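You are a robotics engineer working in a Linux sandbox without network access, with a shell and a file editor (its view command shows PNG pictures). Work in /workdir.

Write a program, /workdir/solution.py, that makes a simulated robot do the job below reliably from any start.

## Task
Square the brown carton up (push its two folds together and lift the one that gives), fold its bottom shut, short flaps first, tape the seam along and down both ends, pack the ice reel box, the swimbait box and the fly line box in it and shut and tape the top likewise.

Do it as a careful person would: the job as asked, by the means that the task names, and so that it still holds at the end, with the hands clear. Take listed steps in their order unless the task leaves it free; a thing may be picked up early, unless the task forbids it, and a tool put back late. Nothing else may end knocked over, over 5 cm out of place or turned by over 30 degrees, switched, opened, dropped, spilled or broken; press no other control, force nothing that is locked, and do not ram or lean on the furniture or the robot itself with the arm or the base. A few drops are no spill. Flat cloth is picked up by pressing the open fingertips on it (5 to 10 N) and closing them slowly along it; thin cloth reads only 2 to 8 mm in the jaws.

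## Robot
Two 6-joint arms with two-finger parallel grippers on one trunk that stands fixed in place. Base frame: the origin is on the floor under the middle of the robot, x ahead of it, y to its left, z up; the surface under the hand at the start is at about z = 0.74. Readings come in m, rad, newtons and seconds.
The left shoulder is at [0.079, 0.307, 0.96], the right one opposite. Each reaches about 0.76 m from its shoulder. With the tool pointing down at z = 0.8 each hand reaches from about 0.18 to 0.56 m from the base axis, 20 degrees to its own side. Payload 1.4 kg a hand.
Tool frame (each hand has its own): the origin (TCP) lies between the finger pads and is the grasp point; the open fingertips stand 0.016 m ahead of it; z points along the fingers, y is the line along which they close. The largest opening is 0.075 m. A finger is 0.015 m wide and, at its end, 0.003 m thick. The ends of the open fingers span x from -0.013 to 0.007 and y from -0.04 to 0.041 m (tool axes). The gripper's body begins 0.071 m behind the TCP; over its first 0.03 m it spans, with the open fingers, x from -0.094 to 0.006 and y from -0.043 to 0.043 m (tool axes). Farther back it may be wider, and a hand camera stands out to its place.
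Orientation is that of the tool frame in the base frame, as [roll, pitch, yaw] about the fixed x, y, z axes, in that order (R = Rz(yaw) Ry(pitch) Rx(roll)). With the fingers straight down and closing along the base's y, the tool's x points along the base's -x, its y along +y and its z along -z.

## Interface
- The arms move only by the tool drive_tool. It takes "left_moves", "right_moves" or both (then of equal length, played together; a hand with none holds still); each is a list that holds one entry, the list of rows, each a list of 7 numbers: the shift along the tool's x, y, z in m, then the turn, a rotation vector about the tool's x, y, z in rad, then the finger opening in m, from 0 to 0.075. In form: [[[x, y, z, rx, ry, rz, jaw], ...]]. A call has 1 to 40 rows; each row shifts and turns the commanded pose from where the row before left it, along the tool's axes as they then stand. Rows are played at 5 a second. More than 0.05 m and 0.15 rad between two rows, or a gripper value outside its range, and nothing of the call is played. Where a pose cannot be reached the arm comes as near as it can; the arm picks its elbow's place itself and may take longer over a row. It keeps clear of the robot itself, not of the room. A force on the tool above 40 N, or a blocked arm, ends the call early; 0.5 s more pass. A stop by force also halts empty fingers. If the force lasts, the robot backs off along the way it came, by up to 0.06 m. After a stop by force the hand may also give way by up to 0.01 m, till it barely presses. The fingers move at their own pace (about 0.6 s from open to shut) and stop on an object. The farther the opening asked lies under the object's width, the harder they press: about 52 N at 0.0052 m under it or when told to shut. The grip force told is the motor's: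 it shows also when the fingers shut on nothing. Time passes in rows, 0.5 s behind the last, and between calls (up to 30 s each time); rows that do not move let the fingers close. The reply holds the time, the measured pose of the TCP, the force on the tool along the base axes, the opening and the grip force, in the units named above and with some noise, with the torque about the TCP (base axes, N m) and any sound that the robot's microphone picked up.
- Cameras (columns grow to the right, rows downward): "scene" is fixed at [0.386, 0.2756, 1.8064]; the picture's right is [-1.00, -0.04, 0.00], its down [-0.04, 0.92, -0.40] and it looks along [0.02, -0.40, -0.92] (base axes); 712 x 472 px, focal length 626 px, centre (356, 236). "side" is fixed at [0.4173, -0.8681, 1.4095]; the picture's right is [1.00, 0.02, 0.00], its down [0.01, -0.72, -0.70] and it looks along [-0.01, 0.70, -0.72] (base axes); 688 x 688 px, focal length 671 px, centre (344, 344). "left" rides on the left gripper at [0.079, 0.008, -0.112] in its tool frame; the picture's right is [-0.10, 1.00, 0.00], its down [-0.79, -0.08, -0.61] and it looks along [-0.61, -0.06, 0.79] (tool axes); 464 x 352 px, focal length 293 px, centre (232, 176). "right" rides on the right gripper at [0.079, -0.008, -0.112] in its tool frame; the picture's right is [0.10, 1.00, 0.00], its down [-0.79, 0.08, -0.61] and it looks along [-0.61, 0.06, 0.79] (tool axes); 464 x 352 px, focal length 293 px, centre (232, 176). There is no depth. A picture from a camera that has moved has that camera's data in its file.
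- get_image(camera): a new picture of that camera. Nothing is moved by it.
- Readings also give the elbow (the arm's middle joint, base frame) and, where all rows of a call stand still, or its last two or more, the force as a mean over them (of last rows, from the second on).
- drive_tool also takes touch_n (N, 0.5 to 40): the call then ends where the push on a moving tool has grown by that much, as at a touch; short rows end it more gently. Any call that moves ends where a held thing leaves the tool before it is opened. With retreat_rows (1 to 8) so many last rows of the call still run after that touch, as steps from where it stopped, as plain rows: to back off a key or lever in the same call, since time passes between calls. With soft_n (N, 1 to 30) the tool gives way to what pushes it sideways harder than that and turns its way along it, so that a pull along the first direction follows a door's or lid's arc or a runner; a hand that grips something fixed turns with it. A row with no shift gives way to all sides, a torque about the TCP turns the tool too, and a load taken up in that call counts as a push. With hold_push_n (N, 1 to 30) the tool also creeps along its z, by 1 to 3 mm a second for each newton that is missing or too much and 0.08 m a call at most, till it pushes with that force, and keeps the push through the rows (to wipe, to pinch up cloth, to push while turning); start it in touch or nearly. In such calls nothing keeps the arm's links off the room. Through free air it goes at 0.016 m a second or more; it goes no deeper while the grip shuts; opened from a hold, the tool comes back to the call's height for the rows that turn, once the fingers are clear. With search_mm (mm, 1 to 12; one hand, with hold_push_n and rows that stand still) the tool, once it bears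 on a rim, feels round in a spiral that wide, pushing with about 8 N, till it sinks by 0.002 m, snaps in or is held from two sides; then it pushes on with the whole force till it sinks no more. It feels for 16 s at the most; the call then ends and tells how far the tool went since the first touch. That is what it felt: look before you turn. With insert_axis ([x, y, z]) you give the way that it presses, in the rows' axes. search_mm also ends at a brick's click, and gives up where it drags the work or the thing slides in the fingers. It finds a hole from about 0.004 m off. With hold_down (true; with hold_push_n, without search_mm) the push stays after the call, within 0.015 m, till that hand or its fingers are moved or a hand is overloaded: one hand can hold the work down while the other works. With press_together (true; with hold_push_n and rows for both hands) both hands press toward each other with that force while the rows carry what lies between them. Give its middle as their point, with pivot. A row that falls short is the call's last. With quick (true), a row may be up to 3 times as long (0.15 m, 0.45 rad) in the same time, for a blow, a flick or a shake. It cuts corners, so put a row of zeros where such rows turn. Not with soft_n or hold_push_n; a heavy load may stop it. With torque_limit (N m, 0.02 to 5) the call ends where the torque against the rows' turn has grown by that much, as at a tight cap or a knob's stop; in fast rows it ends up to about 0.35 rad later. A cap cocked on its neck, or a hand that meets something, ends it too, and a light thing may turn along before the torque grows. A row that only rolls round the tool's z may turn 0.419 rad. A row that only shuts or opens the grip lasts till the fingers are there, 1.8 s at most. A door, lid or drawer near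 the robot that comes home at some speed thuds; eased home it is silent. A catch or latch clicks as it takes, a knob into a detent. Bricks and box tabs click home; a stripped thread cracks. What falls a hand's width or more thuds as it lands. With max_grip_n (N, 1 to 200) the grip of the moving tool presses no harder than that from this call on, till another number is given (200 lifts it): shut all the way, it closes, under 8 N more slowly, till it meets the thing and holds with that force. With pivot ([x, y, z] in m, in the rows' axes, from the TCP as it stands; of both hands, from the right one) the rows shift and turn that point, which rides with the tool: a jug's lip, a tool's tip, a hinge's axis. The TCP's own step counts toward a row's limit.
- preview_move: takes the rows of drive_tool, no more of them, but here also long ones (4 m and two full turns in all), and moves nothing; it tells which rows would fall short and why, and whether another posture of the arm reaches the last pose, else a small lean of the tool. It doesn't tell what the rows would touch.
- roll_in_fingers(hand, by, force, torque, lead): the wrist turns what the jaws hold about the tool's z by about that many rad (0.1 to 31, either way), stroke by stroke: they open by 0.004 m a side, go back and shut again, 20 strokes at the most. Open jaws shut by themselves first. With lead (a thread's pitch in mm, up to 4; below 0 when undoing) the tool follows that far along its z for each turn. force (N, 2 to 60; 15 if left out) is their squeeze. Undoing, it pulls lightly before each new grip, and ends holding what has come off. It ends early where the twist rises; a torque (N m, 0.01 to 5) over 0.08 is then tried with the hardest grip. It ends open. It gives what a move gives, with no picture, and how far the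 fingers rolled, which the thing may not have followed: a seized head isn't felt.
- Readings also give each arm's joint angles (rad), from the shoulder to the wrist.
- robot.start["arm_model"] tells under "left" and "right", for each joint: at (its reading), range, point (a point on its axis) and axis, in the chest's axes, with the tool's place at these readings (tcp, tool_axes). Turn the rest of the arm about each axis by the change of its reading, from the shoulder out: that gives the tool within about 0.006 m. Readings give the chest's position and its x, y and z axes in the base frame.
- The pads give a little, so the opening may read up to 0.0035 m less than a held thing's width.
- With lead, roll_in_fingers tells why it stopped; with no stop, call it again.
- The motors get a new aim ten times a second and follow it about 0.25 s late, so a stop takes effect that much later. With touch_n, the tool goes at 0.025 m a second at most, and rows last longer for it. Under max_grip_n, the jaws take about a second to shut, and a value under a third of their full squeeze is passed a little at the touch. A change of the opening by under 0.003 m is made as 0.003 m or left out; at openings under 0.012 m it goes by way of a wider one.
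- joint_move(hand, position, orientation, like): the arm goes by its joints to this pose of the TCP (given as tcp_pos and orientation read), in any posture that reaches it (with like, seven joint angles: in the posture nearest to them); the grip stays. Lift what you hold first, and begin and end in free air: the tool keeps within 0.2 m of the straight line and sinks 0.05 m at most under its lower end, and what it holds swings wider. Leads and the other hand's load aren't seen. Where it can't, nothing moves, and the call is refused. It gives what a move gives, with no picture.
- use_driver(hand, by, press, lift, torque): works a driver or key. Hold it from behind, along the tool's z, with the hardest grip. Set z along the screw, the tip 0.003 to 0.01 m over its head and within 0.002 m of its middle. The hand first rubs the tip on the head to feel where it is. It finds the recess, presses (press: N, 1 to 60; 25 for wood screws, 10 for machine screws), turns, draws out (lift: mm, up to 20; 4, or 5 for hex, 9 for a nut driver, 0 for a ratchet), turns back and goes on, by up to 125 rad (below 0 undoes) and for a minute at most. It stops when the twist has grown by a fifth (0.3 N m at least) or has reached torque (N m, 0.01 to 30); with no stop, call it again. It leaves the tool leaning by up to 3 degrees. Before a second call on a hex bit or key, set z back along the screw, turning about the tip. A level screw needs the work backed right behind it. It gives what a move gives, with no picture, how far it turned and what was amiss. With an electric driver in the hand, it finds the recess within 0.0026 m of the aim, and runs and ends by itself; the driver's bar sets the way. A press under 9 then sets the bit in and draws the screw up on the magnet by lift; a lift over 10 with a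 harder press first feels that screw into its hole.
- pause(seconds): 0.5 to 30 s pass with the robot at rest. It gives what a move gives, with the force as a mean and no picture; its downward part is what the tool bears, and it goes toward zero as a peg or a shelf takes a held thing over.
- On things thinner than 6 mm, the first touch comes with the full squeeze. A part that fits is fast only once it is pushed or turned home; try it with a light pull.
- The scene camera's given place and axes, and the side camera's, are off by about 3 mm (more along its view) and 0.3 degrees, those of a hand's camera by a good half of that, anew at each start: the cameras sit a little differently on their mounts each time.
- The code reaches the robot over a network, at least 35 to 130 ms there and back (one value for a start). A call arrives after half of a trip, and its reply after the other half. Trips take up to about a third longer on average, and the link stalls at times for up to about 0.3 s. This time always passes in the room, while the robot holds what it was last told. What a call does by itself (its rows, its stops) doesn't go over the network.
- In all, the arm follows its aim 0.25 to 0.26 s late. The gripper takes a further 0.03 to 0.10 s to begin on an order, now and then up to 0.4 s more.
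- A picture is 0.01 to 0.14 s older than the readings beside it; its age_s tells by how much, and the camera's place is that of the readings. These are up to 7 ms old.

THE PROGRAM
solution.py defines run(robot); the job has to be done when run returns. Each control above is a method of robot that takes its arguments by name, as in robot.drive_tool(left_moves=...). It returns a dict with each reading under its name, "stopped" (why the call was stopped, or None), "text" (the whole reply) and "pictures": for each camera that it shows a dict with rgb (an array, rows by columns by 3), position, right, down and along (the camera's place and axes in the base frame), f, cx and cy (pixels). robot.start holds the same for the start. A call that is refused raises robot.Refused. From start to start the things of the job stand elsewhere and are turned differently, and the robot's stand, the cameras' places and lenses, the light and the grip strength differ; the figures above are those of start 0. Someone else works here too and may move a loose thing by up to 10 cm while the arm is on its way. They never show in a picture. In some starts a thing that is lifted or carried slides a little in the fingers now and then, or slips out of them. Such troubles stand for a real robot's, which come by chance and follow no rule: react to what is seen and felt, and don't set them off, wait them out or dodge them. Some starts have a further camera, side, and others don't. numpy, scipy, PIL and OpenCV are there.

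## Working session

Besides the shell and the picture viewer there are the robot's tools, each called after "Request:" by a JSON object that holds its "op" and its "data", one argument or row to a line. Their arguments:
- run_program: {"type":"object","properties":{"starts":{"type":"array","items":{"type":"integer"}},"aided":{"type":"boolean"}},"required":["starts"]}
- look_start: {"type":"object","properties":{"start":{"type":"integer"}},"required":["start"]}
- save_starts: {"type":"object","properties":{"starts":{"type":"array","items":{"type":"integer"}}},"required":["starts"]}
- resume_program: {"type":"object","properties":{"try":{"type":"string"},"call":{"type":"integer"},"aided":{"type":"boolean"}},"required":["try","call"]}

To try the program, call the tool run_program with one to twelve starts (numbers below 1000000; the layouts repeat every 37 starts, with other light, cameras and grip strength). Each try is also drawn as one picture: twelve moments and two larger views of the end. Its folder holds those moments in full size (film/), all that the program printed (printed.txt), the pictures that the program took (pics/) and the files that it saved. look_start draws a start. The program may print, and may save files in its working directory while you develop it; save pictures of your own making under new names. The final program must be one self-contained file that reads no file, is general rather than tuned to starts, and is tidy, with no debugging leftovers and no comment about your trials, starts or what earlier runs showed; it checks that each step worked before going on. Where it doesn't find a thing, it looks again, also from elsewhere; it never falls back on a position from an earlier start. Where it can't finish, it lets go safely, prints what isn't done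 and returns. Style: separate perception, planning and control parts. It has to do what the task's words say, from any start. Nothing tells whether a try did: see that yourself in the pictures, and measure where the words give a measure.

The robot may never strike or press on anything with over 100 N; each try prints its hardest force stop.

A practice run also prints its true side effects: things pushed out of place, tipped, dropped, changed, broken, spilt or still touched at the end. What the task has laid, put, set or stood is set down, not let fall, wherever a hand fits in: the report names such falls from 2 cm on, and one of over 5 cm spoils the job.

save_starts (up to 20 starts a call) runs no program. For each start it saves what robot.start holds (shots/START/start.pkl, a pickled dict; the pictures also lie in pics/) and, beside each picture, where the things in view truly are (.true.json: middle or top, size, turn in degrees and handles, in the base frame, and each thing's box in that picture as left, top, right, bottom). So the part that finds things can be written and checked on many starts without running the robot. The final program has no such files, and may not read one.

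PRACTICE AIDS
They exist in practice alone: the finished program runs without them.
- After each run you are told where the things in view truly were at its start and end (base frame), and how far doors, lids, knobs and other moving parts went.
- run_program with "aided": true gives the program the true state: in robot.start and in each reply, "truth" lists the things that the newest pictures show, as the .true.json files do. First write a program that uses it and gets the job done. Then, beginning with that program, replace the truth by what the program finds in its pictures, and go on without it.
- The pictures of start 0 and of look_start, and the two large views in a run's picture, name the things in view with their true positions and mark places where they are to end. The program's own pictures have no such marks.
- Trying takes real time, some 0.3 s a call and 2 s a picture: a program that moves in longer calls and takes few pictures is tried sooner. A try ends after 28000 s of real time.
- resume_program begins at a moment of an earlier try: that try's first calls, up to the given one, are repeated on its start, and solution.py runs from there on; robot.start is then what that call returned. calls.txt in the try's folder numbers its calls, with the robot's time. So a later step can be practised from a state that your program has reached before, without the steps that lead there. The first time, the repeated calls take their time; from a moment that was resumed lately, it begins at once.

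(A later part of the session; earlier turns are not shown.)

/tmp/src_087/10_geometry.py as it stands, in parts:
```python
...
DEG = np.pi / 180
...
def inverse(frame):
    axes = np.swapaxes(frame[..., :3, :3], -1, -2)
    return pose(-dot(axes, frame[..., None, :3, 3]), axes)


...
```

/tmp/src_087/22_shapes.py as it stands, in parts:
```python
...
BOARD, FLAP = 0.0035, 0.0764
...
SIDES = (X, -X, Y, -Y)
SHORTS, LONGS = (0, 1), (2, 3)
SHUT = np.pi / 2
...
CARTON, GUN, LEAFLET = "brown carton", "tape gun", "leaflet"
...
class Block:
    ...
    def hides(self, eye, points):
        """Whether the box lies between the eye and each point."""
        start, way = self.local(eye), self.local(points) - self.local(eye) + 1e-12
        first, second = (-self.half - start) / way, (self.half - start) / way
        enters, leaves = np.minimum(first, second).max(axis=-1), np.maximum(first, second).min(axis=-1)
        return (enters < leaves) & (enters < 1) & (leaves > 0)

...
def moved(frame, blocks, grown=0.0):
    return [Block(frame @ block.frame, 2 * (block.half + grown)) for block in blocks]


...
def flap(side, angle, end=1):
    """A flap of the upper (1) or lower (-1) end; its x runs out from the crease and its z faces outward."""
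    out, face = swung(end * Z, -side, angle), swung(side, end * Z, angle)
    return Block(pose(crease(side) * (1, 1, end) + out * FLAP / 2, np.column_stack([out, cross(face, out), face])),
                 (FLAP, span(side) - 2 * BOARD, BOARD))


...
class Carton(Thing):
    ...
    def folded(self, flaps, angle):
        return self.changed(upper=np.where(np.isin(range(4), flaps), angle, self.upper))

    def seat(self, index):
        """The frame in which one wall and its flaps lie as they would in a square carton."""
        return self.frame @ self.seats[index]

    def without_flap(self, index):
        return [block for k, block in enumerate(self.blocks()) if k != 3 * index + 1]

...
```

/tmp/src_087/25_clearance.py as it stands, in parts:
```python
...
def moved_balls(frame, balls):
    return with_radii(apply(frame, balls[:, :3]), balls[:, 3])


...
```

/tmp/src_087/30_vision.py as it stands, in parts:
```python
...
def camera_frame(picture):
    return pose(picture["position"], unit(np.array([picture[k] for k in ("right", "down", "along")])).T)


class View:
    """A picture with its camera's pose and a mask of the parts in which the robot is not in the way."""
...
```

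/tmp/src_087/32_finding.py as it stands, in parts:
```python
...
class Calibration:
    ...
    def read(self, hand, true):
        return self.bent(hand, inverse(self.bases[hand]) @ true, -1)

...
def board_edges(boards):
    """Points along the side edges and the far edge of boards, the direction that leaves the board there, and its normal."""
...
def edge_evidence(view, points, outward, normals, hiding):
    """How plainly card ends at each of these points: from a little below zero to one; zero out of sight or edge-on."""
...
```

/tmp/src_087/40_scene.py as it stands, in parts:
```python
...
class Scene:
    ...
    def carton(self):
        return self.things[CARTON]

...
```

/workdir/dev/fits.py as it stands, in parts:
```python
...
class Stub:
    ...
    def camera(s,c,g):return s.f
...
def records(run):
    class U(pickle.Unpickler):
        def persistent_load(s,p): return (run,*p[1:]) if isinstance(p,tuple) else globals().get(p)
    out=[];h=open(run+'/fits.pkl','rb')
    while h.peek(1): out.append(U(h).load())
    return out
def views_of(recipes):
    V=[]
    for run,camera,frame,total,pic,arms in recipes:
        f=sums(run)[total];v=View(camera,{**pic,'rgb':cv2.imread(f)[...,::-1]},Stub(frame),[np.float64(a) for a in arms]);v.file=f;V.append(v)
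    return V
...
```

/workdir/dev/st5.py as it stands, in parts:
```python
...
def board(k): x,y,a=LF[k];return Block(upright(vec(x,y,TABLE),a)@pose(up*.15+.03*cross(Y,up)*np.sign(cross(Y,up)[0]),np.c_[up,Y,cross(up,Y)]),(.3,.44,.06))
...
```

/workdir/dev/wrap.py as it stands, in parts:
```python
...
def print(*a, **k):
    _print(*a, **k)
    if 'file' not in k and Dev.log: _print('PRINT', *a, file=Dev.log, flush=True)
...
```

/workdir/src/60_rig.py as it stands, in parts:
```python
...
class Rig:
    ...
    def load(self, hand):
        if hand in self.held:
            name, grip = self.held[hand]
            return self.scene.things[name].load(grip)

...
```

```bash
cd /workdir; cat src/40_scene.py; awk '/===== 7/{p=1} p' runs/090_start29/log.txt | cut -c1-250 | grep -v "   fit" | grep -v ">travel" | head -70
```

```text
# ----------------------------------------------------------------------------------------------
# Planning: the scene, and the rating of moves. A worth is the least margin of any joint, in rad,
# or the least clearance, with a centimetre counted as a quarter of a radian
# ----------------------------------------------------------------------------------------------

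AMPLE, PER_METRE, LEAST = 0.4, 25, 0.04


class Mishap(Exception):
    """A step has gone wrong; it may be tried again."""


class Moved(Mishap):
    """A thing has turned out to be elsewhere."""


class NoWay(Mishap):
    """The arms cannot do a step with the things where they are."""


class Stuck(Exception):
    """A step cannot be done."""


class Scene:
    """What is known of the table and of the things on it."""

    def __init__(self):
        self.things, self.table = {}, None

    @property
    def carton(self):
        return self.things[CARTON]

    def put(self, thing):
        self.things[thing.name] = thing

    def having(self, *things):
        """A copy of the scene in which these things are otherwise."""
        twin = copy.copy(self)
        twin.things = {**self.things, **{thing.name: thing for thing in things}}
        return twin

    def without(self, *names):
        twin = copy.copy(self)
        twin.things = {name: thing for name, thing in self.things.items() if name not in names}
        return twin

    def blocks(self, *but):
        """The things as obstacles, a carton as its hull."""
        groups = [[thing.hull()] if name == CARTON else thing.blocks(0.008 * (name == LEAFLET))
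                  for name, thing in self.things.items() if name not in but]
        return sum(groups, [])

    def hiding(self, name):
        """What may hide a thing from a camera."""
        return TRUNK + PLINTHS + [block for other, thing in self.things.items() if other != name
                                  for block in thing.blocks()]

    def inland(self, points):
        """How far points lie within the table's edges."""
        return -(points[..., :2] @ self.table[:, :2].T + self.table[:, 2]).max(axis=-1)


def attitudes(tilts, step=20):
    """Tool orientations with the fingers leaning by these angles from straight down, every way round."""
    tilt, azimuth, roll = grid(np.array(tilts) * DEG, *[np.arange(0, 360, step) * DEG] * 2)
    along, level = swung(-Z, swung(X, Y, azimuth), tilt), swung(Y, -X, azimuth)
    return tool_axes(along, swung(level, cross(along, level), roll))[(tilt > 0) | (azimuth == 0)]


def worth(hand, tools, opening, blocks, load=None, slack=0.0, score=None):
    """The worth of each candidate; tools are stacked by moment, then by candidate. Slack adds to the clearance."""
    tools = np.asarray(tools)
    reach = reach_margin(hand, tools).min(axis=0)
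    score = np.minimum(reach - 0.6 * np.maximum(reach - AMPLE / 2, 0), AMPLE if score is None else score)
    for moment in tools:
        keep = np.flatnonzero(score > 0)
        for part in np.array_split(keep, len(keep) // 500 + 1) if len(keep) else ():
            balls = arm_balls(hand, moment[part], opening, load)
            room = np.minimum(clearance(balls, blocks) + slack, own_room(balls) / 2)
            score[part] = np.minimum(score[part], PER_METRE * room)
    return score


def best(score, what):
    index = np.unravel_index(np.argmax(score), np.shape(score))
    if np.asarray(score)[index] < LEAST:
        raise NoWay("the arms find no way to " + what)
    return index if len(index) > 1 else index[0]


def some(places, what):
    if not len(places):
        raise NoWay("there is no place " + what)
    return places


def best_plan(planner, choices):
    """The best plan that a planner makes for any of these choices. A plan begins with its worth."""
    plans, failure = [], None
    for choice in choices:
        try:
            plans.append(planner(choice))
        except Mishap as mishap:
            failure = mishap
    if not plans:
        raise failure
    return max(plans, key=lambda plan: plan[0])


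def planned_worth(planner, *arguments):
    """The worth of what a planner makes of its task; zero where it finds no way."""
    try:
        return planner(*arguments)[0]
    except Mishap:
        return 0


def apart(first, second):
    """The worth of the gap between the two arms."""
    return 5 * (spacing(first[..., 1::2, :], second[..., 1::2, :]) - 0.025)


def best_pair(tools, scores, openings, what, count=40):
    """For each hand the index of its candidate, so that both are good and the arms stay apart."""
    picks, balls = {}, {}
    for hand in HANDS:
        order = np.argsort(-scores[hand])[:max(np.sum(scores[hand] > scores[hand].max() / 2), 1)]
        picks[hand] = order[np.unique(np.int32(np.linspace(0, 1, count) ** 2 * (len(order) - 1)))]
        balls[hand] = arm_balls(hand, np.asarray(tools[hand])[:, picks[hand]], openings[hand])
    gaps = np.min([apart(left[:, None], right) for left, right in zip(*balls.values())], axis=0)
    left, right = (scores[hand][picks[hand]] for hand in HANDS)
    score = np.minimum(np.minimum.outer(left, right), gaps) + 0.02 * np.add.outer(left, right)
    return {hand: picks[hand][index] for hand, index in zip(HANDS, best(score, what))}, score.max()


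class Stroke:
    """Tool poses in turn, each with the force that a point of the tool is to push with there."""

    def __init__(self, hand, tools, forces=(0, 0, 0), points=TIP):
        self.hand, self.tools = hand, np.asarray(tools)
        self.forces, self.points = (np.broadcast_to(values, (len(tools), 3)) for values in (forces, points))

    def moved(self, shift):
        return Stroke(self.hand, shift @ self.tools, self.forces @ shift[:3, :3].T, self.points)

    def aims(self):
        return [pressing(self.hand, *moment) for moment in zip(self.tools, self.forces, self.points)]


[294 523s] ===== 7 taping the bottom real=591
[298 529s] LOC tape gun (0.515,-0.593,0.769,12) ['sc', 'si', 'ri'] err[0.9 3.1 0. ] +2.0d tilt0 
[299 531s] take_gun:2894 | r[ 0.474 -0.618  0.765] e[-0.  1.  4.] 0.5d F[-2.  0.  2.] g55 w87 b 91 90 47 47 t 0 0 2? 0 @0.483,-0.134,0.866 y146 t90
[300 533s] fingers right 21.9mm 56.9N
[301 534s] take_gun:2902 | r[ 0.475 -0.619  0.791] e[-6.  1. -7.] 2.2d F[ 1. -0. -4.] g22 held[ 2. -2.  4.] w87 b 91 90 47 47 t 0 0 2? 0 @0.483,-0.134,0.866 y146 t90
[303 537s] lay_gun:2907 | r[ 0.468 -0.636  0.766] e[-5. -2. -1.] 2.1d F[-2.  3. -3.] g22 H20:table+3 held[ 0. -2.  2.] w87 b 91 90 47 47 t 0 0 2? 0 @0.483,-0.134,0.866 y146 t90
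[304 538s] lay_gun:2909 | r[ 0.468 -0.635  0.763] e[ 1. -0.  2.] 0.5d F[ 3. -1.  3.] g22 f2:gun0-4 w87 b 91 90 47 47 t 0 0 2? 0 @0.483,-0.134,0.866 y146 t90
[305 540s] fingers right 54.9mm 0.1N
[306 541s] lay_gun:2912 | r[ 0.468 -0.633  0.82 ] e[ 1.  1. -1.] 0.3d F[-2.  1. -0.] g55 w87 b 91 90 47 47 t 0 0 2? 0 @0.483,-0.134,0.866 y146 t90
[309 541s] LOC tape gun (0.498,-0.594,0.769,35) ['sc', 'si', 'ri'] err[1.4 3.1 0. ] +0.8d tilt0 
[313 547s] LOC tape gun (0.497,-0.596,0.769,34) ['sc', 'si', 'ri'] err[-0.5  1.2  0. ] +0.2d tilt0 
[314 549s] take_gun:2894 | r[ 0.47  -0.634  0.765] e[1. 1. 4.] 0.4d F[ 1. -0.  1.] g55 w87 b 91 90 47 47 t 0 0 2? 0 @0.483,-0.134,0.866 y146 t90
[315 551s] fingers right 21.8mm 56.8N
[316 552s] take_gun:2902 | r[ 0.471 -0.635  0.792] e[ -5.  -2. -10.] 2.8d F[ 1. -1. -5.] g22 held[-3.  1.  4.] w87 b 91 90 47 47 t 0 0 2? 0 @0.483,-0.134,0.866 y146 t90
[323 565s] LOAD tape gun [-0.044 -0.018 -0.007] [ 0.348  0.    -0.938] err[ 0.8 -4.1  3. ] handle[ 3.4 -4.   4.9] 
[324 568s] tape:2956 | r[ 0.587 -0.287  1.055] e[ -2.   0. -13.] 4.6d F[ 3. -0. -4.] g22 held[ 0. -3.  2.] roller[153.   1.   1.] true[154.   3.   1.] w87 b 91 90 47 47 t 0 0 2? 0 @0.483,-0.134,0.866 y146 t90
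[329 570s] LOC brown carton (0.436,-0.196,0.867,-34) ['sc', 'si', 'le'] err[-0.9 -0.2  1. ] -0.1d lean-2.4 up[92. 92. 47. 48.]  w87 b 91 90 47 47 t 0 0 2? 0 @0.483,-0.134,0.866 y146 t90
[330 573s] begin_strip:2977 | l[ 0.378 -0.154  0.973] e[2. 1. 1.] 0.4d F[0. 1. 0.] g75 w87 b 91 90 47 47 t 0 0 2? 0 @0.483,-0.134,0.866 y146 t90
[331 574s] begin_strip:2977 | l[ 0.376 -0.153  0.957] e[ 8. -8. 21.] 5.2d F[ 1. -0.  3.] g60 f1:fbf-1 f1:bbf-3 w87 b 91 90 57 58 t 0 0 2? 0 @0.483,-0.134,0.866 y146 t90
[332 576s] begin_strip:2977 | l[ 0.374 -0.15   0.93 ] e[ 14. -17.  32.] 8.9d F[-0.  0.  8.] g40 f1:fbf-3 f1:bbf-3 w87 b 91 90 84 85 t 0 0 2? 0 @0.483,-0.134,0.866 y146 t90
[333 579s] begin_strip:2977 | l[ 0.375 -0.147  0.915] e[ 35. -43.  70.] 19.8d F[ 0. -1. 20.] g30 f4:fbf-5 f0:bbf-5 f4:rbf-6 w87 b 91 90 90 90 t 0 0 2? 0 @0.483,-0.134,0.866 y146 t90
PRINT trying again: a long flap has slipped past the fingers
[337 582s] withdraw:2386 | l[ 0.381 -0.154  0.934] e[ 6. -7. 20.] 4.9d F[-1.  1.  5.] g30 f1:fbf-2 f1:bbf-1 | r[ 0.588 -0.286  1.057] e[ -3.  -1. -12.] 3.7d F[-1. -0. -5.] g22 held[-0. -4.  1.] roller[153.   3.   2.] true[156.   5.   2.] w87 b 91 90 
[338 584s] withdraw:2394 | l[ 0.366 -0.091  1.001] e[2. 1. 3.] 1.2d F[ 0. -1. -0.] g30 w88 b 91 89 51 52 t 0 0 2? 0 @0.480,-0.130,0.866 y146 t90
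[340 594s] lay_gun:2907 | r[ 0.471 -0.635  0.766] e[-5. -2. -7.] 2.9d F[-0.  0. -3.] g22 held[0. 2. 2.] w88 b 91 89 51 52 t 0 0 2? 0 @0.480,-0.130,0.866 y146 t90
[341 595s] lay_gun:2909 | r[ 0.47  -0.634  0.763] e[1. 1. 1.] 0.3d F[0. 1. 2.] g22 f4:gun0-3 w88 b 91 89 51 52 t 0 0 2? 0 @0.480,-0.130,0.866 y146 t90
[342 596s] fingers right 54.7mm 0.1N
[343 597s] lay_gun:2912 | r[ 0.47  -0.633  0.82 ] e[ 1.  2. -2.] 0.3d F[ 2. -0. -1.] g55 w88 b 91 89 51 52 t 0 0 2? 0 @0.480,-0.130,0.866 y146 t90
[346 597s] LOC tape gun (0.498,-0.594,0.769,34) ['sc', 'si', 'ri'] err[ 0.3  1.8 -0. ] +0.5d tilt0 
[352 607s] LOC brown carton (0.435,-0.192,0.867,-34) ['sc', 'si'] err[-0.  0.  1.] +0.1d lean-2.2 up[90. 90. 90. 52.]  w88? b 91? 89? 51? 52 t 0? 0? 2? 0? @0.480,-0.130,0.866 y146 t90
[362 617s] LOC brown carton (0.434,-0.192,0.867,-34) ['ri', 'le', 'sc', 'si'] err[-1.2  0.3  1. ] +0.1d lean-2.0 up[90. 90. 90. 51.]  w88 b 91 89 51 52 t 0 0 2 0 @0.480,-0.130,0.866 y146 t90
[362 617s] FLAPS (0.434,-0.192,0.867,-34) err[-1.3  0.3  1. ] +0.2d lean-2.1 up[90. 90. 51. 53.]  w88 b 91 89 51 52 t 0 0 2 0 @0.480,-0.130,0.866 y146 t90
[362 617s] LOC tape gun (0.500,-0.596,0.769,35) ['sc', 'si'] err[ 2.3 -0.  -0. ] +0.9d tilt0 (stale)
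[362 617s] LOC ice reel box (0.518,0.330,0.760,-111) ['sc', 'si'] err[-0.2 -0.4  0. ] +0.8d tilt0 
[362 617s] LOC fly line box (0.663,0.002,0.757,163) ['sc', 'si'] err[2.5 0.8 0.5] -0.5d tilt0 
[362 617s] LOC swimbait box (0.438,0.254,0.755,-34) ['sc', 'si'] err[-0.3 -1.5  0. ] -0.2d tilt0 
[367 622s] LOC tape gun (0.499,-0.593,0.769,35) ['sc', 'si', 'ri'] err[ 0.6  2.5 -0. ] +0.7d tilt0 
[368 624s] take_gun:2894 | r[ 0.471 -0.637  0.759] e[-0. -4. -2.] 0.3d F[-0.  0.  1.] g55 f0:table+0 w88 b 91 89 51 52 t 0 0 2 0 @0.480,-0.130,0.866 y146 t90
[369 626s] fingers right 21.8mm 57.3N
[370 628s] take_gun:2902 | r[ 0.472 -0.639  0.786] e[ -6.  -8. -15.] 3.0d F[ 0.  0. -5.] g22 held[ 0.  1. -0.] w88 b 91 89 51 52 t 0 0 2 0 @0.480,-0.130,0.866 y146 t90
[371 634s]    ! ['stopped in row 22 (right hand): the held thing left the tool; the commanded pose is now the measured one']
PRINT trying again: the tape gun has slipped out of the fingers
[372 634s]    MOVED tape gun [0.707, -0.505, 0.773] 85.0 -> [0.714, -0.507, 0.769] 87.0 0
[372 634s] withdraw:2386 | l[0.355 0.002 0.992] e[-0.  0.  0.] 0.2d F[ 0. -0.  0.] g30 | r[ 0.582 -0.498  0.994] e[-0. -0. -0.] 0.1d F[-0. -0.  0.] g0 w88 b 91 89 51 52 t 0 0 2 0 @0.480,-0.130,0.866 y146 t90
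[377 641s] LOC brown carton (0.434,-0.193,0.867,-34) ['sc', 'si'] err[-0.5 -0.4  1. ] +0.1d lean-2.1 up[90. 90. 51. 50.]  w88? b 91? 89? 51? 52 t 0? 0? 2? 0? @0.480,-0.130,0.866 y146 t90
[387 650s] LOC brown carton (0.433,-0.192,0.867,-34) ['ri', 'le', 'sc', 'si'] err[-1.8  0.2  1. ] +0.1d lean-2.1 up[90. 90. 51. 53.]  w88 b 91 89 51 52 t 0 0 2 0 @0.480,-0.130,0.866 y146 t90
[387 650s] FLAPS (0.433,-0.192,0.867,-34) err[-1.8  0.3  1. ] +0.1d lean-2.0 up[90. 90. 51. 52.]  w88 b 91 89 51 52 t 0 0 2 0 @0.480,-0.130,0.866 y146 t90
[387 650s]    find tape gun 61 72 0.85 2
[387 650s] FOUND tape gun (0.716,-0.506,0.769,86) err[1.8 1.  0. ] -0.7d tilt0 (stale)
[387 650s] LOC ice reel box (0.518,0.330,0.760,-111) ['sc', 'si'] err[-0.2 -0.4  0. ] +0.8d tilt0 
[387 650s] LOC fly line box (0.663,0.002,0.757,163) ['sc', 'si'] err[2.5 0.8 0.5] -0.5d tilt0 
[387 650s] LOC swimbait box (0.439,0.257,0.755,-34) ['sc', 'si'] err[1.2 0.8 0. ] +0.3d tilt0 
[392 657s]    find tape gun 72 118 0.61 3
[392 657s] LOC tape gun (0.713,-0.505,0.769,87) ['sc', 'si', 'ri'] err[-0.5  1.8  0. ] +0.3d tilt0 
[393 666s]    MOVED tape gun [0.714, -0.507, 0.769] 87.0 -> [0.627, -0.508, 0.769] 87.0 0
[393 666s] pull:2698 | r[ 0.581 -0.467  0.834] e[ 5.  1. -6.] 0.4d F[ 1. -0. -1.] g0 w88 b 91 89 51 52 t 0 0 2 0 @0.480,-0.130,0.866 y146 t90
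[395 666s]    find tape gun 36 56 0.64 2
[400 670s]    find tape gun 120 177 0.68 3
[400 670s] LOC tape gun (0.630,-0.507,0.769,87) ['ri', 'sc', 'si'] err[3.3 1.4 0. ] +0.3d tilt0 
[404 674s]    find tape gun 91 132 0.69 3
[404 674s] LOC tape gun (0.627,-0.507,0.769,87) ['sc', 'si', 'ri'] err[-0.4  1.3  0. ] +0.3d tilt0 
[405 682s]    MOVED tape gun [0.627, -0.508, 0.769] 87.0 -> [0.526, -0.508, 0.769] 87.0 0
[405 682s] pull:2698 | r[ 0.493 -0.467  0.84 ] e[-0.  0. -2.] 0.3d F[ 1.  0. -1.] g0 w88 b 91 89 51 52 t 0 0 2 0 @0.480,-0.130,0.866 y146 t90
[411 686s] LOC tape gun (0.526,-0.507,0.769,85) ['ri', 'sc', 'si'] err[0.1 0.5 0. ] -1.5d tilt0 
[415 690s] LOC tape gun (0.523,-0.506,0.769,87) ['sc', 'si', 'ri'] err[-2.6  1.8  0. ] -0.1d tilt0 
[416 692s] take_gun:2894 | r[ 0.538 -0.551  0.762] e[0. 1. 1.] 0.2d F[-2.  1.  1.] g55 w88 b 91 89 51 52 t 0 0 2 0 @0.480,-0.130,0.866 y146 t90
[417 694s] fingers right 21.8mm 56.9N
[418 695s] take_gun:2902 | r[ 0.539 -0.551  0.791] e[-1.  1. -5.] 0.1d F[ 3. -2. -5.] g22 held[-1.  1.  3.] w88 b 91 89 51 52 t 0 0 2 0 @0.480,-0.130,0.866 y146 t90
[420 699s] lay_gun:2907 | r[ 0.453 -0.59   0.763] e[-1. -1. -2.] 0.6d F[ 1. -1. -4.] g22 H52:table+2 held[2. 2. 0.] w88 b 91 89 51 52 t 0 0 2 0 @0.480,-0.130,0.866 y146 t90
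[421 700s] lay_gun:2909 | r[ 0.453 -0.59   0.761] e[ 1. -0.  0.] 0.3d F[ 1. -1.  0.] g22 f7:gun0-4 w88 b 91 89 51 52 t 0 0 2 0 @0.480,-0.130,0.866 y146 t90
```

```bash
cd /workdir; cat src/32_finding.py | sed -n 150,320p; ls runs/090_start29/pics | awk -F_ '$1>=330 && $1<=340' | head -20; ls runs/090_start29/pics | wc -l; cat dev/fits.py
```

```text
    outward = np.repeat([X, -Y, Y], [len(across), len(along), len(along)], axis=0)
    return (np.array([apply(board.frame, points * board.half) for board in boards]),
            np.array([outward @ board.frame[:3, :3].T for board in boards]),
            np.array([[board.frame[:3, 2]] for board in boards]))


def edge_evidence(view, points, outward, normals, hiding):
    """How plainly card ends at each of these points: from a little below zero to one; zero out of sight or edge-on."""
    contrast = 0
    for offset in (0.003, 0.006):
        inside, outside = (view.project(points + sense * offset * outward) for sense in (-1, 1))
        shade = np.log(sample(view.light, inside) / sample(view.light, outside))
        card = sample(view.like("card"), inside)
        contrast += card * np.minimum(2.5 * np.abs(shade) + 1 - sample(view.like("card"), outside), 1) - 0.3 * (1 - card)
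    seen = view.clear_to(points - 0.004 * outward, hiding) * view.clear_to(points + 0.006 * outward, ())
    return (contrast / 2 - 0.15) * seen * np.minimum(4 * np.abs(dot(unit(points - view.frame[:3, 3]), normals)), 1)


def with_flap_read(views, carton, index, hiding, trust=2.0):
    """The carton with an upper flap at the angle at which it explains most edges that nothing else explains.

    Trust is the evidence that it takes to move the flap far from its supposed angle.
    """
    angles = np.arange(-10, 121 if index in SHORTS else 91, 2) * DEG
    flaps = moved(carton.seat(index), [flap(SIDES[index], angle) for angle in angles])
    others = carton.without_flap(index)
    own, rest = board_edges(flaps), board_edges([board for board in others if board.half[0] < FLAP / 1.9])
    score = -trust * np.minimum(np.abs(angles - carton.upper[index]), 1)
    for view in views:
        weight = 1 if view.camera in HANDS else 0.5
        score += weight * edge_evidence(view, *own, hiding + others).sum(axis=1)
        taken = np.maximum(edge_evidence(view, *rest, hiding + others), 0)
        score -= [weight * np.sum(taken * board.hides(view.frame[:3, 3], rest[0] - 0.004 * rest[1])) for board in flaps]
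    return carton.folded([index], angles[np.argmax(ndimage.gaussian_filter1d(score, 1))])


def tape_contrasts(views, carton):
    """For spots along the seam and down both ends, how much the middle differs from the card on both sides of it."""
    tracks = [(np.linspace(-0.09, 0.09, 10)[:, None] * X + LID * Z, Z)]
    tracks += [(end * OUTSIDE[0] / 2 + vec(0.04, 0.03, 0.02)[:, None] * Z, end) for end in (X, -X)]
    across, contrasts = vec(-0.05, -0.044, -0.009, -0.005, 0.005, 0.009, 0.044, 0.05)[:, None] * Y, []
    for spots, face in tracks:
        points, seen = apply(carton.frame, spots[:, None] + across), []
        for view in views:
            looks = np.dstack([sample(view.chroma, view.project(points)), 0.5 * np.log(sample(view.light, view.project(points)))])
            clear = view.clear_to(points, ()) & (unit(view.frame[:3, 3] - points) @ carton.frame[:3, :3] @ face > 0.25)
            sides = [np.where(clear[:, side].all(axis=1) & clear[:, 2:6].all(axis=1),
                              np.linalg.norm(np.median(looks[:, 2:6], axis=1) - looks[:, side].mean(axis=1), axis=1), np.nan)
                     for side in (slice(0, 2), slice(6, 8))]
            seen.append(np.fmin(*sides))
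        contrasts.append(np.fmax.reduce(seen))
    return np.concatenate(contrasts)


def likeliest(views, thing, frames, inset, pitch, count=1):
    """Those of many poses at which the thing's edges lie best within its colour."""
    (colour, blocks), = thing.parts.items()
    points = np.vstack([block.rim(inset, pitch) for block in blocks])
    points = points[np.unique(np.rint(points / (0.7 * pitch)), axis=0, return_index=True)[1]]
    votes = [(view, view.free * np.minimum(2.5 * cv2.blur(view.like(colour), (3, 3)) - 1, 1)) for view in views]
    scores = np.concatenate([sum(view.lookup(vote, view.project(apply(part, points))).sum(axis=-1) for view, vote in votes)
                             for part in np.array_split(frames, len(frames) // 2000 + 1)])
    chosen = []
    for _ in range(count):
        chosen.append(frames[scores.argmax()])
        distance, angle = gap(frames, chosen[-1])
        scores[(distance < 0.04) & (angle < 25 * DEG)] = -np.inf
    return chosen


def scattered(frame, spots, turns):
    """A pose moved to each spot on the table and turned by each angle."""
    spot, turn = grid(np.arange(len(spots)), turns)
    return upright(np.column_stack([spots[spot], np.full(len(spot), frame[2, 3])]), turn) @ pose(axes=frame[:3, :3])


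def spots_in(xs, ys, pitch):
    return np.column_stack(grid(np.arange(*xs, pitch), np.arange(*ys, pitch)))


def spots_with(views, colour, height, count):
    """The spots above the table at which the views agree best on this colour."""
    spots = spots_in((0.1, 0.9), (-0.85, 0.6), 0.008)
    points = np.column_stack([spots, np.full(len(spots), height)])
    votes = sum(view.lookup(view.free * (cv2.blur(view.like(colour), (5, 5)) - 0.2), view.project(points))
                for view in views)
    best = np.argsort(-votes)[:count]
    return spots[best[votes[best] > 0.2]]


def guesses(views, thing, attitudes):
    """A few likely poses of a thing anywhere on the table, resting in one of these attitudes."""
    (colour, blocks), = thing.parts.items()
    found = []
    for axes in attitudes:
        frame = thing.resting(pose(axes=axes))
        if colour == "card":
            frames = scattered(frame, spots_in((0.2, 0.66), (-0.5, 0.3), 0.015), np.arange(-90, 90, 6) * DEG)
            found += likeliest(views, thing, frames, 0.008, 0.06, count=3)
        elif colour == "paper":
            frames = scattered(frame, spots_in((0.45, 0.9), (-0.45, 0.2), 0.012), np.arange(-28, 29, 4) * DEG)
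            found += likeliest(views, thing, frames, 0.007, 0.03, count=3)
        elif len(spots := spots_with(views, colour, TABLE + 0.03, 150)):
            frames = scattered(frame, spots, np.arange(0, 360, 10) * DEG)
            frames = shifted(frames, (frames[:, :3, 3] - apply(frames, blocks[0].frame[:3, 3])) * (1, 1, 0))
            found += likeliest(views, thing, frames, 0.004, 0.012, count=3)
    return [at(thing, frame) for frame in found]


def roll_evidence(views, gun):
    """How much of the place of the gun's roll has the colours of tape and hub."""
    points = apply(gun.frame, ROLL + 0.045 * swung(X, Y, np.arange(12) * np.pi / 6))
    return np.mean([sample(np.maximum(view.like("tape"), view.like("red")), view.project(points)) * view.clear_to(points, ())
                    for view in views])


def find(views, thing, attitudes, hiding):
    """The best fit of a thing anywhere on the table."""
    fits = [refined(views, guess, hiding, NARROWING[thing.name in ITEMS:]) for guess in guesses(views, thing, attitudes)]
    for fit in fits if thing.name == GUN else ():
        fit.merit *= roll_evidence(views, fit.thing)
    return best_fit(fits or [Fit(thing, 0, 0)])


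def resting_attitudes(thing):
    """The ways in which a thing may lie on the table."""
    if thing.name in ITEMS:
        return [np.eye(3), rot(SHUT * X), rot(SHUT * Y)]
    if thing.name == GUN:
        return [np.eye(3), rot(np.pi * X), *GUN_ON_EDGE]
    if thing.is_flat():
        return [thing.frame[:3, :3]]
    return [np.eye(3), rot(SHUT * X), rot(np.pi * X)]


def nearest_twin(thing, frame):
    """Of a thing's poses that look alike, the one that is turned least from this frame."""
    if thing.name == GUN or gap(thing.frame, frame)[1] < SHUT:
        return thing
    twin = at(thing, nudged(thing.frame, (0, 0, np.pi)))
    if thing.name == CARTON and not thing.is_flat():
        twin = thing.half_turned()
    return min(thing, twin, key=lambda other: gap(other.frame, frame)[1])


def right_way_round(views, carton):
    """The flat carton or its half turn, whichever has the slots of its upper layer on dark lines."""
    def darkness(twin):
        along, end, across = grid(np.linspace(0.065, 0.115, 8), [-1, 1], np.linspace(-0.012, 0.012, 17))
        points = apply(twin.place(), np.column_stack([0.04 + across, end * along, np.full(len(end), 0.01)]))
        total = 0
        for view in views:
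            light = sample(view.light, view.project(points)).reshape(-1, 17)
            seen = view.clear_to(points, ()).reshape(-1, 17).all(axis=1)
            total += np.sum(seen * (np.median(light, axis=1) - light.min(axis=1) - 0.2))
        return total

    return max(carton, at(carton, nudged(carton.frame, (0, 0, np.pi))), key=darkness)


def find_table(views):
    """The outline of the part of the table that the views show."""
    xs, ys = np.arange(0.0, 1.0, 0.01), np.arange(-1.0, 0.8, 0.01)
    points = np.column_stack(grid(xs, ys, [TABLE]))
    votes = sum(view.lookup(view.free * (view.like("table") - 0.3), view.project(points)) for view in views)
    patches, count = ndimage.label(ndimage.binary_opening(votes.reshape(len(xs), -1) > 0.2, iterations=2))
    sizes = np.bincount(patches.ravel(), minlength=2)[1:]
    table = np.isin(patches, 1 + np.flatnonzero(sizes > 0.15 * sizes.max())).ravel()
    return ConvexHull(points[table, :2]).equations if count else None


335_scene.json
335_scene.png
336_side.json
336_side.png
337_right.json
337_right.png
339_scene.json
339_scene.png
340_side.json
340_side.png
576
"""library: records(run_dir) -> list of (call, kind, truth, views, thing, args, result); views are rebuilt lazily with views_of"""
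import sys,json,glob,pickle,os;sys.path[:0]=['/workdir','/workdir/dev']
exec(open('/workdir/dev/vis.py').read())
class Stub:
    def __init__(s,f):s.f=f
    def camera(s,c,g):return s.f
def sums(run):
    f=run+'/sums.pkl'
    if not os.path.exists(f): pickle.dump({int(cv2.imread(p).astype(np.int64).sum()):p for p in glob.glob(os.path.abspath(run)+'/pics/*.png')},open(f,'wb'))
    return pickle.load(open(f,'rb'))
def records(run):
    class U(pickle.Unpickler):
        def persistent_load(s,p): return (run,*p[1:]) if isinstance(p,tuple) else globals().get(p)
    out=[];h=open(run+'/fits.pkl','rb')
    while h.peek(1): out.append(U(h).load())
    return out
def views_of(recipes):
    V=[]
    for run,camera,frame,total,pic,arms in recipes:
        f=sums(run)[total];v=View(camera,{**pic,'rgb':cv2.imread(f)[...,::-1]},Stub(frame),[np.float64(a) for a in arms]);v.file=f;V.append(v)
    return V
def crop(view,im,centre,half,scale,w=300):
    c=(view.project(np.array(centre))+.5)*scale;h=half*view.focal/max(view.depth(np.array(centre)),.05)*scale;k=w/(2*h)
    i=cv2.warpAffine(im,np.array([[k,0,-k*(c[0]-h)],[0,k,-k*(c[1]-h)]]),(w,w),flags=cv2.INTER_AREA);cv2.putText(i,os.path.basename(view.file)[:-4],(3,14),0,.45,(0,255,255));return i
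def show(views,thing,hiding,half=None,cols=4,w=300,within=.003,out='/workdir/v/a.jpg'):
    (colour,parts),=thing.parts.items();blocks=moved(thing.frame,parts);ims=[];half=half or 1.2*np.linalg.norm(thing.corners(),axis=1).max()
    for v in views:
        o=Outline(v,blocks,hiding).search(colour,within)
        if len(o.pixels):
            k=max(2,int(w/(2*half*o.scale)));i=crop(v,draw(v,[o],scale=k),thing.frame[:3,3],half,k,w);h,n=agreement([o],o.misses(blocks));cv2.putText(i,f'{h}/{n}',(3,30),0,.45,(0,255,255));ims.append(i)
    sheet(ims[:16],cols,w,out)
if __name__=='__main__':
    run,call=sys.argv[1],int(sys.argv[2]);name=sys.argv[3] if len(sys.argv)>3 else ''
    r=[r for r in records(run) if r[0]==call and name in r[4].name][-1];hiding=r[5][0] if r[1]=='refined' else r[5][1]
    show(views_of(r[3]),r[6],hiding,w=int(sys.argv[4]) if len(sys.argv)>4 else 300)
```

```bash
cd /workdir; ls runs/090_start29/pics/*.png | xargs -n1 basename | tr '\n' ' ' | cut -c1-100; awk '/===== 7/{p=1} p' runs/090_start29/log.txt | grep -n "slipped past\|shifted in" ; python3 - <<'E'
import sys;sys.argv=['x']
exec(open('/workdir/dev/fits.py').read().split("if __name__")[0])
R=records('runs/090_start29')
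for r in R:
    if 325<=r[0]<=340: print(r[0],r[1],r[4].name,[v[1] for v in r[3]],(r[6].upper/DEG).round() if r[4].name==CARTON else '')
E
cat runs/090_start29/calls.txt | sed -n 330,342p | cut -c1-150
```

```text
000_left.png 000_right.png 000_scene.png 000_side.png 005_scene.png 006_side.png 009_right.png 011_l
35:PRINT trying again: a long flap has slipped past the fingers
157:PRINT trying again: a long flap has slipped past the fingers
209:PRINT trying again: a long flap has slipped past the fingers
254:PRINT trying again: the tape gun has shifted in the fingers
329 refined brown carton ['scene', 'side', 'left'] [92. 92. 47. 48.]
330 572.6 s drive_tool
331 574.4 s drive_tool
332 576.4 s drive_tool
333 578.8 s drive_tool
334 578.9 s get_image
335 579.0 s get_image
336 579.1 s get_image
337 581.5 s drive_tool
338 584.0 s drive_tool
339 592.2 s drive_tool
340 593.6 s drive_tool
341 594.6 s drive_tool
342 596.2 s drive_tool
```

```bash
cd /workdir; ls runs/090_start29/pics/*.png | xargs -n1 basename | awk -F_ '$1>=345 && $1<=385' | tr '\n' ' '; python3 - <<'E'
import json,glob
for f in sorted(glob.glob('runs/090_start29/pics/3[4-9]*.json')):
    d=json.load(open(f))
    print(f[-14:], {k:v for k,v in d.items() if k in('clock','time','age_s')}, end='; ')
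    break
print(d.keys())
E
```

```text
348_left.png 349_scene.png 350_side.png 351_right.png 355_scene.png 356_side.png 357_left.png 362_scene.png 363_side.png 364_left.png 372_scene.png 373_side.png 374_right.png 379_scene.png 380_side.png 381_scene.png 382_side.png 383_right.png 385_right.png /340_side.json {'age_s': 0.033}; dict_keys(['position', 'right', 'down', 'along', 'f', 'cx', 'cy', 'age_s'])
```

```bash
cd /workdir; python3 - <<'E'
import cv2,numpy as np
d='runs/090_start29/pics/'
a=cv2.imread(d+'362_scene.png')[150:400,200:520]; b=cv2.imread(d+'363_side.png')[170:420,230:550]; c=cv2.imread(d+'364_left.png')
c=cv2.resize(c,(330,250))
cv2.imwrite('v/a.jpg',cv2.resize(np.hstack([a,b,c]),None,fx=1.5,fy=1.5))
E
```

```text
(no output)
```

View /workdir/v/a.jpg

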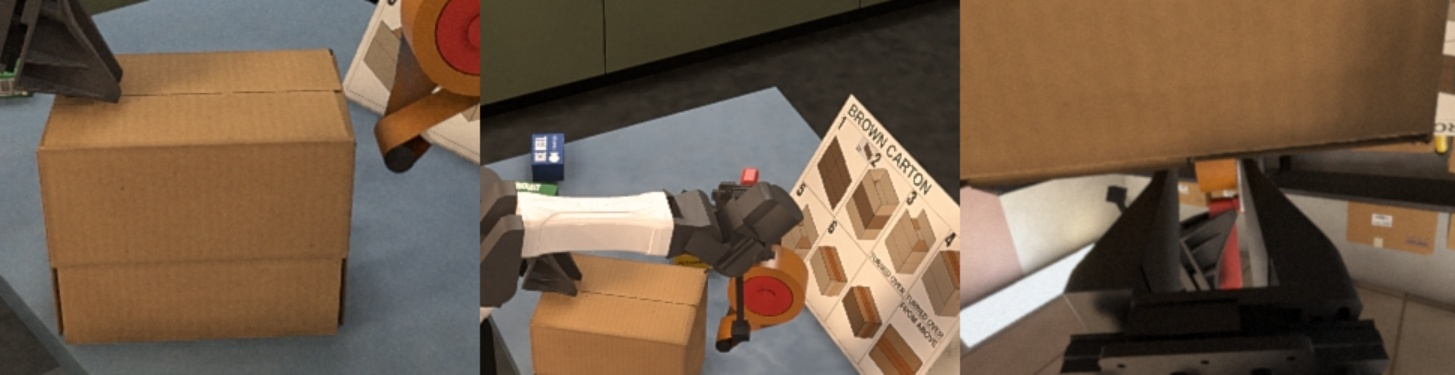

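```bash
cd /workdir; sed -n 1,150p src/32_finding.py | sed -n 138,150p; sed -n 1,110p src/30_vision.py
```

```text
        blocks, screens = seen(values), moved(shape(values[:count]).frame, thing.screens)
        lines = [Outline(view, blocks, hiding + screens).search(colour, within, drift)
                 for view, drift in zip(views, values[count:].reshape(-1, 2))]
        drifts = block_diag(*[line.normals for line in lines])
        values = adjust(misses, 0.15 * np.concatenate([line.weights for line in lines]), values, spread, within / 3, drifts)
    return Fit(shape(values[:count]), *agreement(lines, misses(values) + drifts @ values[count:]))


def board_edges(boards):
    """Points along the side edges and the far edge of boards, the direction that leaves the board there, and its normal."""
    across, along = np.linspace(-0.92, 0.92, 12), np.linspace(-0.3, 0.9, 5)
    points = np.vstack([X + across[:, None] * Y] + [along[:, None] * X + side * Y for side in (-1, 1)])
    outward = np.repeat([X, -Y, Y], [len(across), len(along), len(along)], axis=0)
# ----------------------------------------------------------------------------------------------
# Perception: pictures, colours and outlines
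# ----------------------------------------------------------------------------------------------

# A colour is a line of (log red/green, log blue/green) values from pale to deep, with a tolerance,
# and the least and the most brightness beside that of the table.
TABLE_COLOUR, TINT_IN_CARTON = vec(-0.06, 0.045), vec(0.18, -0.25)
COLOURS = {
    "card": ((0.28, -0.40), (0.40, -0.62), 0.12, (0.2, 9)),
    "tape": ((0.47, -0.85), (0.66, -1.50), 0.15, (0.2, 9)),
    "blue": ((-0.15, 0.34), (-0.70, 0.95), 0.15, (0.12, 9)),
    "green": ((-0.36, -0.42), (-1.20, -0.95), 0.24, (0.15, 9)),
    "yellow": ((0.20, -0.90), (0.32, -2.40), 0.19, (0.2, 9)),
    "yellow in glare": ((0.03, -0.46), (0.14, -0.75), 0.11, (1.1, 9)),
    "red": ((0.75, -0.05), (1.80, -0.20), 0.28, (0.2, 9)),
    "paper": ((0.0, -0.02), (0.14, -0.2), 0.09, (1.1, 9)),
    "table": ((-0.05, 0.03), (-0.10, 0.10), 0.06, (0.6, 1.35)),
}
HAND_VIEW_DOUBT, FIXED_VIEW_DOUBT = 0.0018, 0.003
PRINTED, ALSO = ("blue", "green", "yellow", "paper"), {"card": "tape", "yellow": "yellow in glare"}
EDGES = [(a, b) for a, b in itertools.combinations(range(8), 2) if np.abs(CORNERS[a] - CORNERS[b]).sum() == 2]


def sample(image, pixels):
    flat = pixels.reshape(-1, 2)[:, ::-1].T
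    planes = image.reshape(*image.shape[:2], -1)
    values = [ndimage.map_coordinates(planes[..., k], flat, order=1, mode="nearest") for k in range(planes.shape[2])]
    return np.stack(values, axis=-1).reshape(pixels.shape[:-1] + image.shape[2:])


def camera_frame(picture):
    return pose(picture["position"], unit(np.array([picture[k] for k in ("right", "down", "along")])).T)


class View:
    """A picture with its camera's pose and a mask of the parts in which the robot is not in the way."""

    def __init__(self, camera, picture, calibration, arms):
        self.camera, self.given = camera, camera_frame(picture)
        self.frame = calibration.camera(camera, self.given)
        self.focal, self.centre = picture["f"], vec(picture["cx"], picture["cy"]) - 0.5
        self.rgb = np.asarray(picture["rgb"], np.float32)
        self.free = np.ones(self.rgb.shape[:2], np.uint8)
        for balls in arms:
            for limb in np.split(balls, LIMB_ENDS):
                self.hide(limb)
        smooth = cv2.GaussianBlur(self.rgb, (0, 0), 0.7) + 3
        self.chroma, self.light = np.log(smooth[..., [0, 2]] / smooth[..., 1:2]), smooth.mean(axis=-1)
        self.balance()
        self.likeness, self.doubt = {}, HAND_VIEW_DOUBT if camera in HANDS else FIXED_VIEW_DOUBT

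    def hide(self, balls, margin=3):
        balls = balls[self.depth(balls[:, :3]) > 0.03]
        if len(balls):
            radii = self.focal * balls[:, 3] / self.depth(balls[:, :3]) + margin
            ring = swung(X[:2], Y[:2], np.arange(12) * np.pi / 6)
            self.fill(self.free, self.project(balls[:, :3])[:, None] + radii[:, None, None] * ring, 0)

    def balance(self):
        """Take out the picture's colour cast and brightness, by the table's colour."""
        x, y = grid(np.arange(0.2, 0.8, 0.015), np.arange(-0.7, 0.5, 0.015))
        pixels = self.project(np.column_stack([x, y, np.full(len(x), TABLE)]))
        pixels = pixels[self.lookup(self.free, pixels) > 0]
        chroma, light = sample(self.chroma, pixels), sample(self.light, pixels)
        table = (np.linalg.norm(chroma - TABLE_COLOUR, axis=-1) < 0.13) & (light > 70) & (light < 200)
        if table.sum() > 40:
            self.chroma -= np.float32(np.median(chroma[table], axis=0) - TABLE_COLOUR)
        self.light /= np.median(light[table]) if table.sum() > 40 else 125

    def like(self, colour):
        """For each pixel, from 0 to 1, how well it matches the colour. Tape and print count as what they are on."""
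        if colour not in self.likeness:
            pale, deep, tolerance, (dark, bright) = map(np.float32, COLOURS[colour])
            share = np.clip(dot(self.chroma - pale, deep - pale) / dot(deep - pale, deep - pale), 0, 1)
            off = self.chroma - pale - share[..., None] * (deep - pale)
            likeness = ((self.light > dark) & (self.light < bright)) / (1 + (dot(off, off) / tolerance ** 2) ** 2)
            if colour in ALSO:
                likeness = np.maximum(likeness, self.like(ALSO[colour]))
            if colour in PRINTED:
                likeness = cv2.morphologyEx(likeness, cv2.MORPH_CLOSE, cv2.getStructuringElement(cv2.MORPH_ELLIPSE, (9, 9)))
                likeness[ndimage.binary_fill_holes(likeness > 0.4) & (likeness <= 0.4)] = 0.8
            self.likeness[colour] = likeness
        return self.likeness[colour]

    def project(self, points, frame=None):
        local = apply(inverse(self.frame if frame is None else frame), points)
        return self.centre + self.focal * local[..., :2] / np.maximum(local[..., 2:], 0.01)

    def depth(self, points):
        return (points - self.frame[:3, 3]) @ self.frame[:3, 2]

    def clear_to(self, points, blocks):
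        """Which points the camera has in sight, with neither the robot nor these blocks in the way."""
        seen = (self.lookup(self.free, self.project(points)) > 0) & (self.depth(points) > 0.03)
        for block in blocks:
            seen &= ~block.hides(self.frame[:3, 3], points)
        return seen

    @staticmethod
    def lookup(image, pixels):
        column, row = np.moveaxis(np.rint(pixels).astype(int), -1, 0)
        within = (column >= 0) & (column < image.shape[1]) & (row >= 0) & (row < image.shape[0])
        return image[row * within, column * within] * within

    @staticmethod
    def fill(mask, pixels, value):
        hull = cv2.convexHull(np.int32(8 * np.clip(pixels, -3000, 3000)).reshape(-1, 2))
        cv2.fillConvexPoly(mask, hull, value, shift=3)

    def cover(self, blocks):
```

```bash
cd /workdir; cat > /tmp/a.py <<'E'
import sys;sys.argv=['x']
exec(open('/workdir/dev/fits.py').read().split("if __name__")[0])
R=records('runs/090_start29')
r=[r for r in R if r[0]==329][-1]
V=views_of(r[3]); carton=r[6].folded(range(4),SHUT); hiding=r[5][0]
d='runs/090_start29/pics/'
views=[]
for v,rec,n in zip(V,r[3],('362_scene','363_side','364_left')):
    pic=json.load(open(d+n+'.json')); pic['rgb']=cv2.imread(d+n+'.png')[...,::-1]
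    given=camera_frame(pic); corr=v.frame@inverse(v.given)
    arms=[np.float64(a) for a in rec[5]]
    if n=='362_scene':
        pl=json.load(open(d+'364_left.json')); sh=camera_frame(pl)@inverse(V[2].given)
    arms[0]=moved_balls(sh,arms[0])
    views.append(View(v.camera,pic,Stub(corr@given),arms))
for index in LONGS:
    angles = np.arange(-10, 91, 2) * DEG
    flaps = moved(carton.seat(index), [flap(SIDES[index], angle) for angle in angles])
    others = carton.without_flap(index)
    own, rest = board_edges(flaps), board_edges([board for board in others if board.half[0] < FLAP / 1.9])
    print(index,(angles/DEG)[::3].round())
    for view in views:
        a=edge_evidence(view, *own, hiding + others).sum(axis=1)
        taken = np.maximum(edge_evidence(view, *rest, hiding + others), 0)
        b=np.array([np.sum(taken * board.hides(view.frame[:3, 3], rest[0] - 0.004 * rest[1])) for board in flaps])
        print(view.camera[:2],a[::3].round(1),a[-1].round(1));print('  ',b[::3].round(1),b[-1].round(1))
E
python3 /tmp/a.py
```

```text
2 [-10.  -4.   2.   8.  14.  20.  26.  32.  38.  44.  50.  56.  62.  68.  74.  80.  86.]
sc [-6.3 -6.3 -6.4 -6.5 -6.6 -6.5 -6.6 -6.7 -6.7 -6.7 -6.7 -4.7 -1.6  0.3  1.5  3.2  3.6] 4.8
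   [0. 0. 0. 0. 0. 0. 0. 0. 0. 0. 0. 0. 0. 0. 0. 0. 0.] 0.0
si [0.  0.  0.  0.  0.  0.  0.  0.  0.  0.  0.1 0.3 0.1 0.3 0.6 1.3 2.5] 2.0
   [0. 0. 0. 0. 0. 0. 0. 0. 0. 0. 0. 0. 0. 0. 0. 0. 0.] 0.0
le [-0.7 -0.2  0.3 -0.3 -2.  -2.9 -3.5 -4.5 -4.2 -3.  -2.6 -1.6 -1.3 -1.7 -1.1 -1.3 -1. ] 0.0
   [0. 0. 0. 0. 0. 0. 0. 0. 0. 0. 0. 0. 0. 0. 0. 0. 0.] 0.0
3 [-10.  -4.   2.   8.  14.  20.  26.  32.  38.  44.  50.  56.  62.  68.  74.  80.  86.]
sc [ 5.7  2.5 -4.1 -4.6 -4.4 -4.3 -4.1 -3.5 -3.  -2.4  3.1 11.   7.6  3.3  2.8  2.4  2.3] 3.5
   [0. 0. 0. 0. 0. 0. 0. 0. 0. 0. 0. 0. 0. 0. 0. 0. 0.] 0.0
si [-1.  -0.4 -0.5 -0.7 -0.5 -0.6 -0.5 -0.4 -0.4 -0.4 -0.4 -0.3 -0.3 -0.1  0.3  0.1  1.9] 0.9
   [0. 0. 0. 0. 0. 0. 0. 0. 0. 0. 0. 0. 0. 0. 0. 0. 0.] 0.0
le [-1.2 -0.4 -1.8 -2.2 -1.3 -1.8 -2.5 -1.7 -1.3 -0.5 -1.  -0.8 -0.8  0.   0.3 -0.  -1.7] 0.3
   [0. 0. 0. 0. 0. 0. 0. 0. 0. 0. 0. 0. 0. 0. 0. 0. 0.] 0.0
```

```bash
cd /workdir; ls dev; cat dev/flaps.py | head -40; ls runs | head -50 | tr '\n' ' '; du -sh runs; df -h . | tail -1
```

```text
at.sh
body.py
cal.py
cal1.py
cal2.py
crop.py
dry.py
dry_extra.py
dryrun.py
ed.py
fake.py
find.py
fitarm.py
fits.py
flaps.py
handview.py
items.py
lab.py
last.sh
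lay.pkl
layouts.py
leaf.pkl
leaf.py
log.sh
maps.py
mk.sh
mont.py
nose.py
old44_turned.py
pack.py
plan.py
rect.py
refit.py
roll.py
scenes.py
st1.py
st10.py
st11.py
st12.py
st13.py
st14.py
st15.py
st16.py
st17.py
st18.py
st19.py
st2.py
st20.py
st21.py
st22.py
st23.py
st24.py
st25.py
st26.py
st27.py
st28.py
st29.py
st3.py
st30.py
st4.py
st5.py
st6.py
st7.py
st8.py
st9.py
sum.py
sum2.py
t.py
table.pkl
tail.py
tapeview.py
tip.py
tip2.py
tip3.py
tip4.py
vis.py
wrap.py
"""flaps.py RUN.. : read all flaps in logged carton fits, against the truth"""
exec(open('/workdir/dev/fits.py').read().split("if __name__")[0])
def true_angles(T,c):
    out=[]
    for i in range(4):
        m=apply(c.seat(i),crease(SIDES[i]));fl=[t for n,t in T.items() if 'flap' in n and 'pivot' in t]
        t=min(fl,key=lambda t:np.linalg.norm(t['pivot']-m));out.append(t['now'] if np.linalg.norm(t['pivot']-m)<.03 else np.nan)
    return np.array(out)
if __name__=='__main__':
  for run in sys.argv[1:]:
    for r in records(run):
        c=r[6]
        if r[1]!='refined' or c.name!=CARTON or c.is_flat() or not c.stands() or r[3][0][1] not in HANDS: continue
        V=views_of(r[3]);t=time.time();true=true_angles(r[2],c)
        read=[with_flap_read(V,c,i,r[5][0]).upper[i]/DEG for i in range(4)]
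        wrong=[with_flap_read(V,c.folded([i],(0 if true[i]>20 else 58)*DEG),i,r[5][0]).upper[i]/DEG for i in range(4)]
        print(r[0],os.path.basename(V[0].file),'true',true.round(),'belief',(c.upper/DEG).round(),'read',np.round(read),'wrong prior',np.round(wrong),f'{(time.time()-t)/8:.2f}s')
003_start0 004_start11 005_start5 006_start5 007_start5 008_start5 009_start3 010_start5 011_start5 012_start5 013_start5 014_start5 015_start5 016_start0 017_start5 018_start5 019_start5 020_start5 021_start5 022_start5 023_start5 024_start5 025_start5 026_start5 027_start5 028_start5 029_start11 029_start5 030_start11 030_start5 031_start11 031_start5 032_start5 033_start5 034_start5 035_start5 036_start5 037_start5 038_start5 039_start5 040_start5 041_start5 042_start5 043_start5 044_start0 044_start5 044_start7 045_start0 045_start5 045_start7 6.7G	runs
/dev/vda        252G  8.2G   73G  11% /
```

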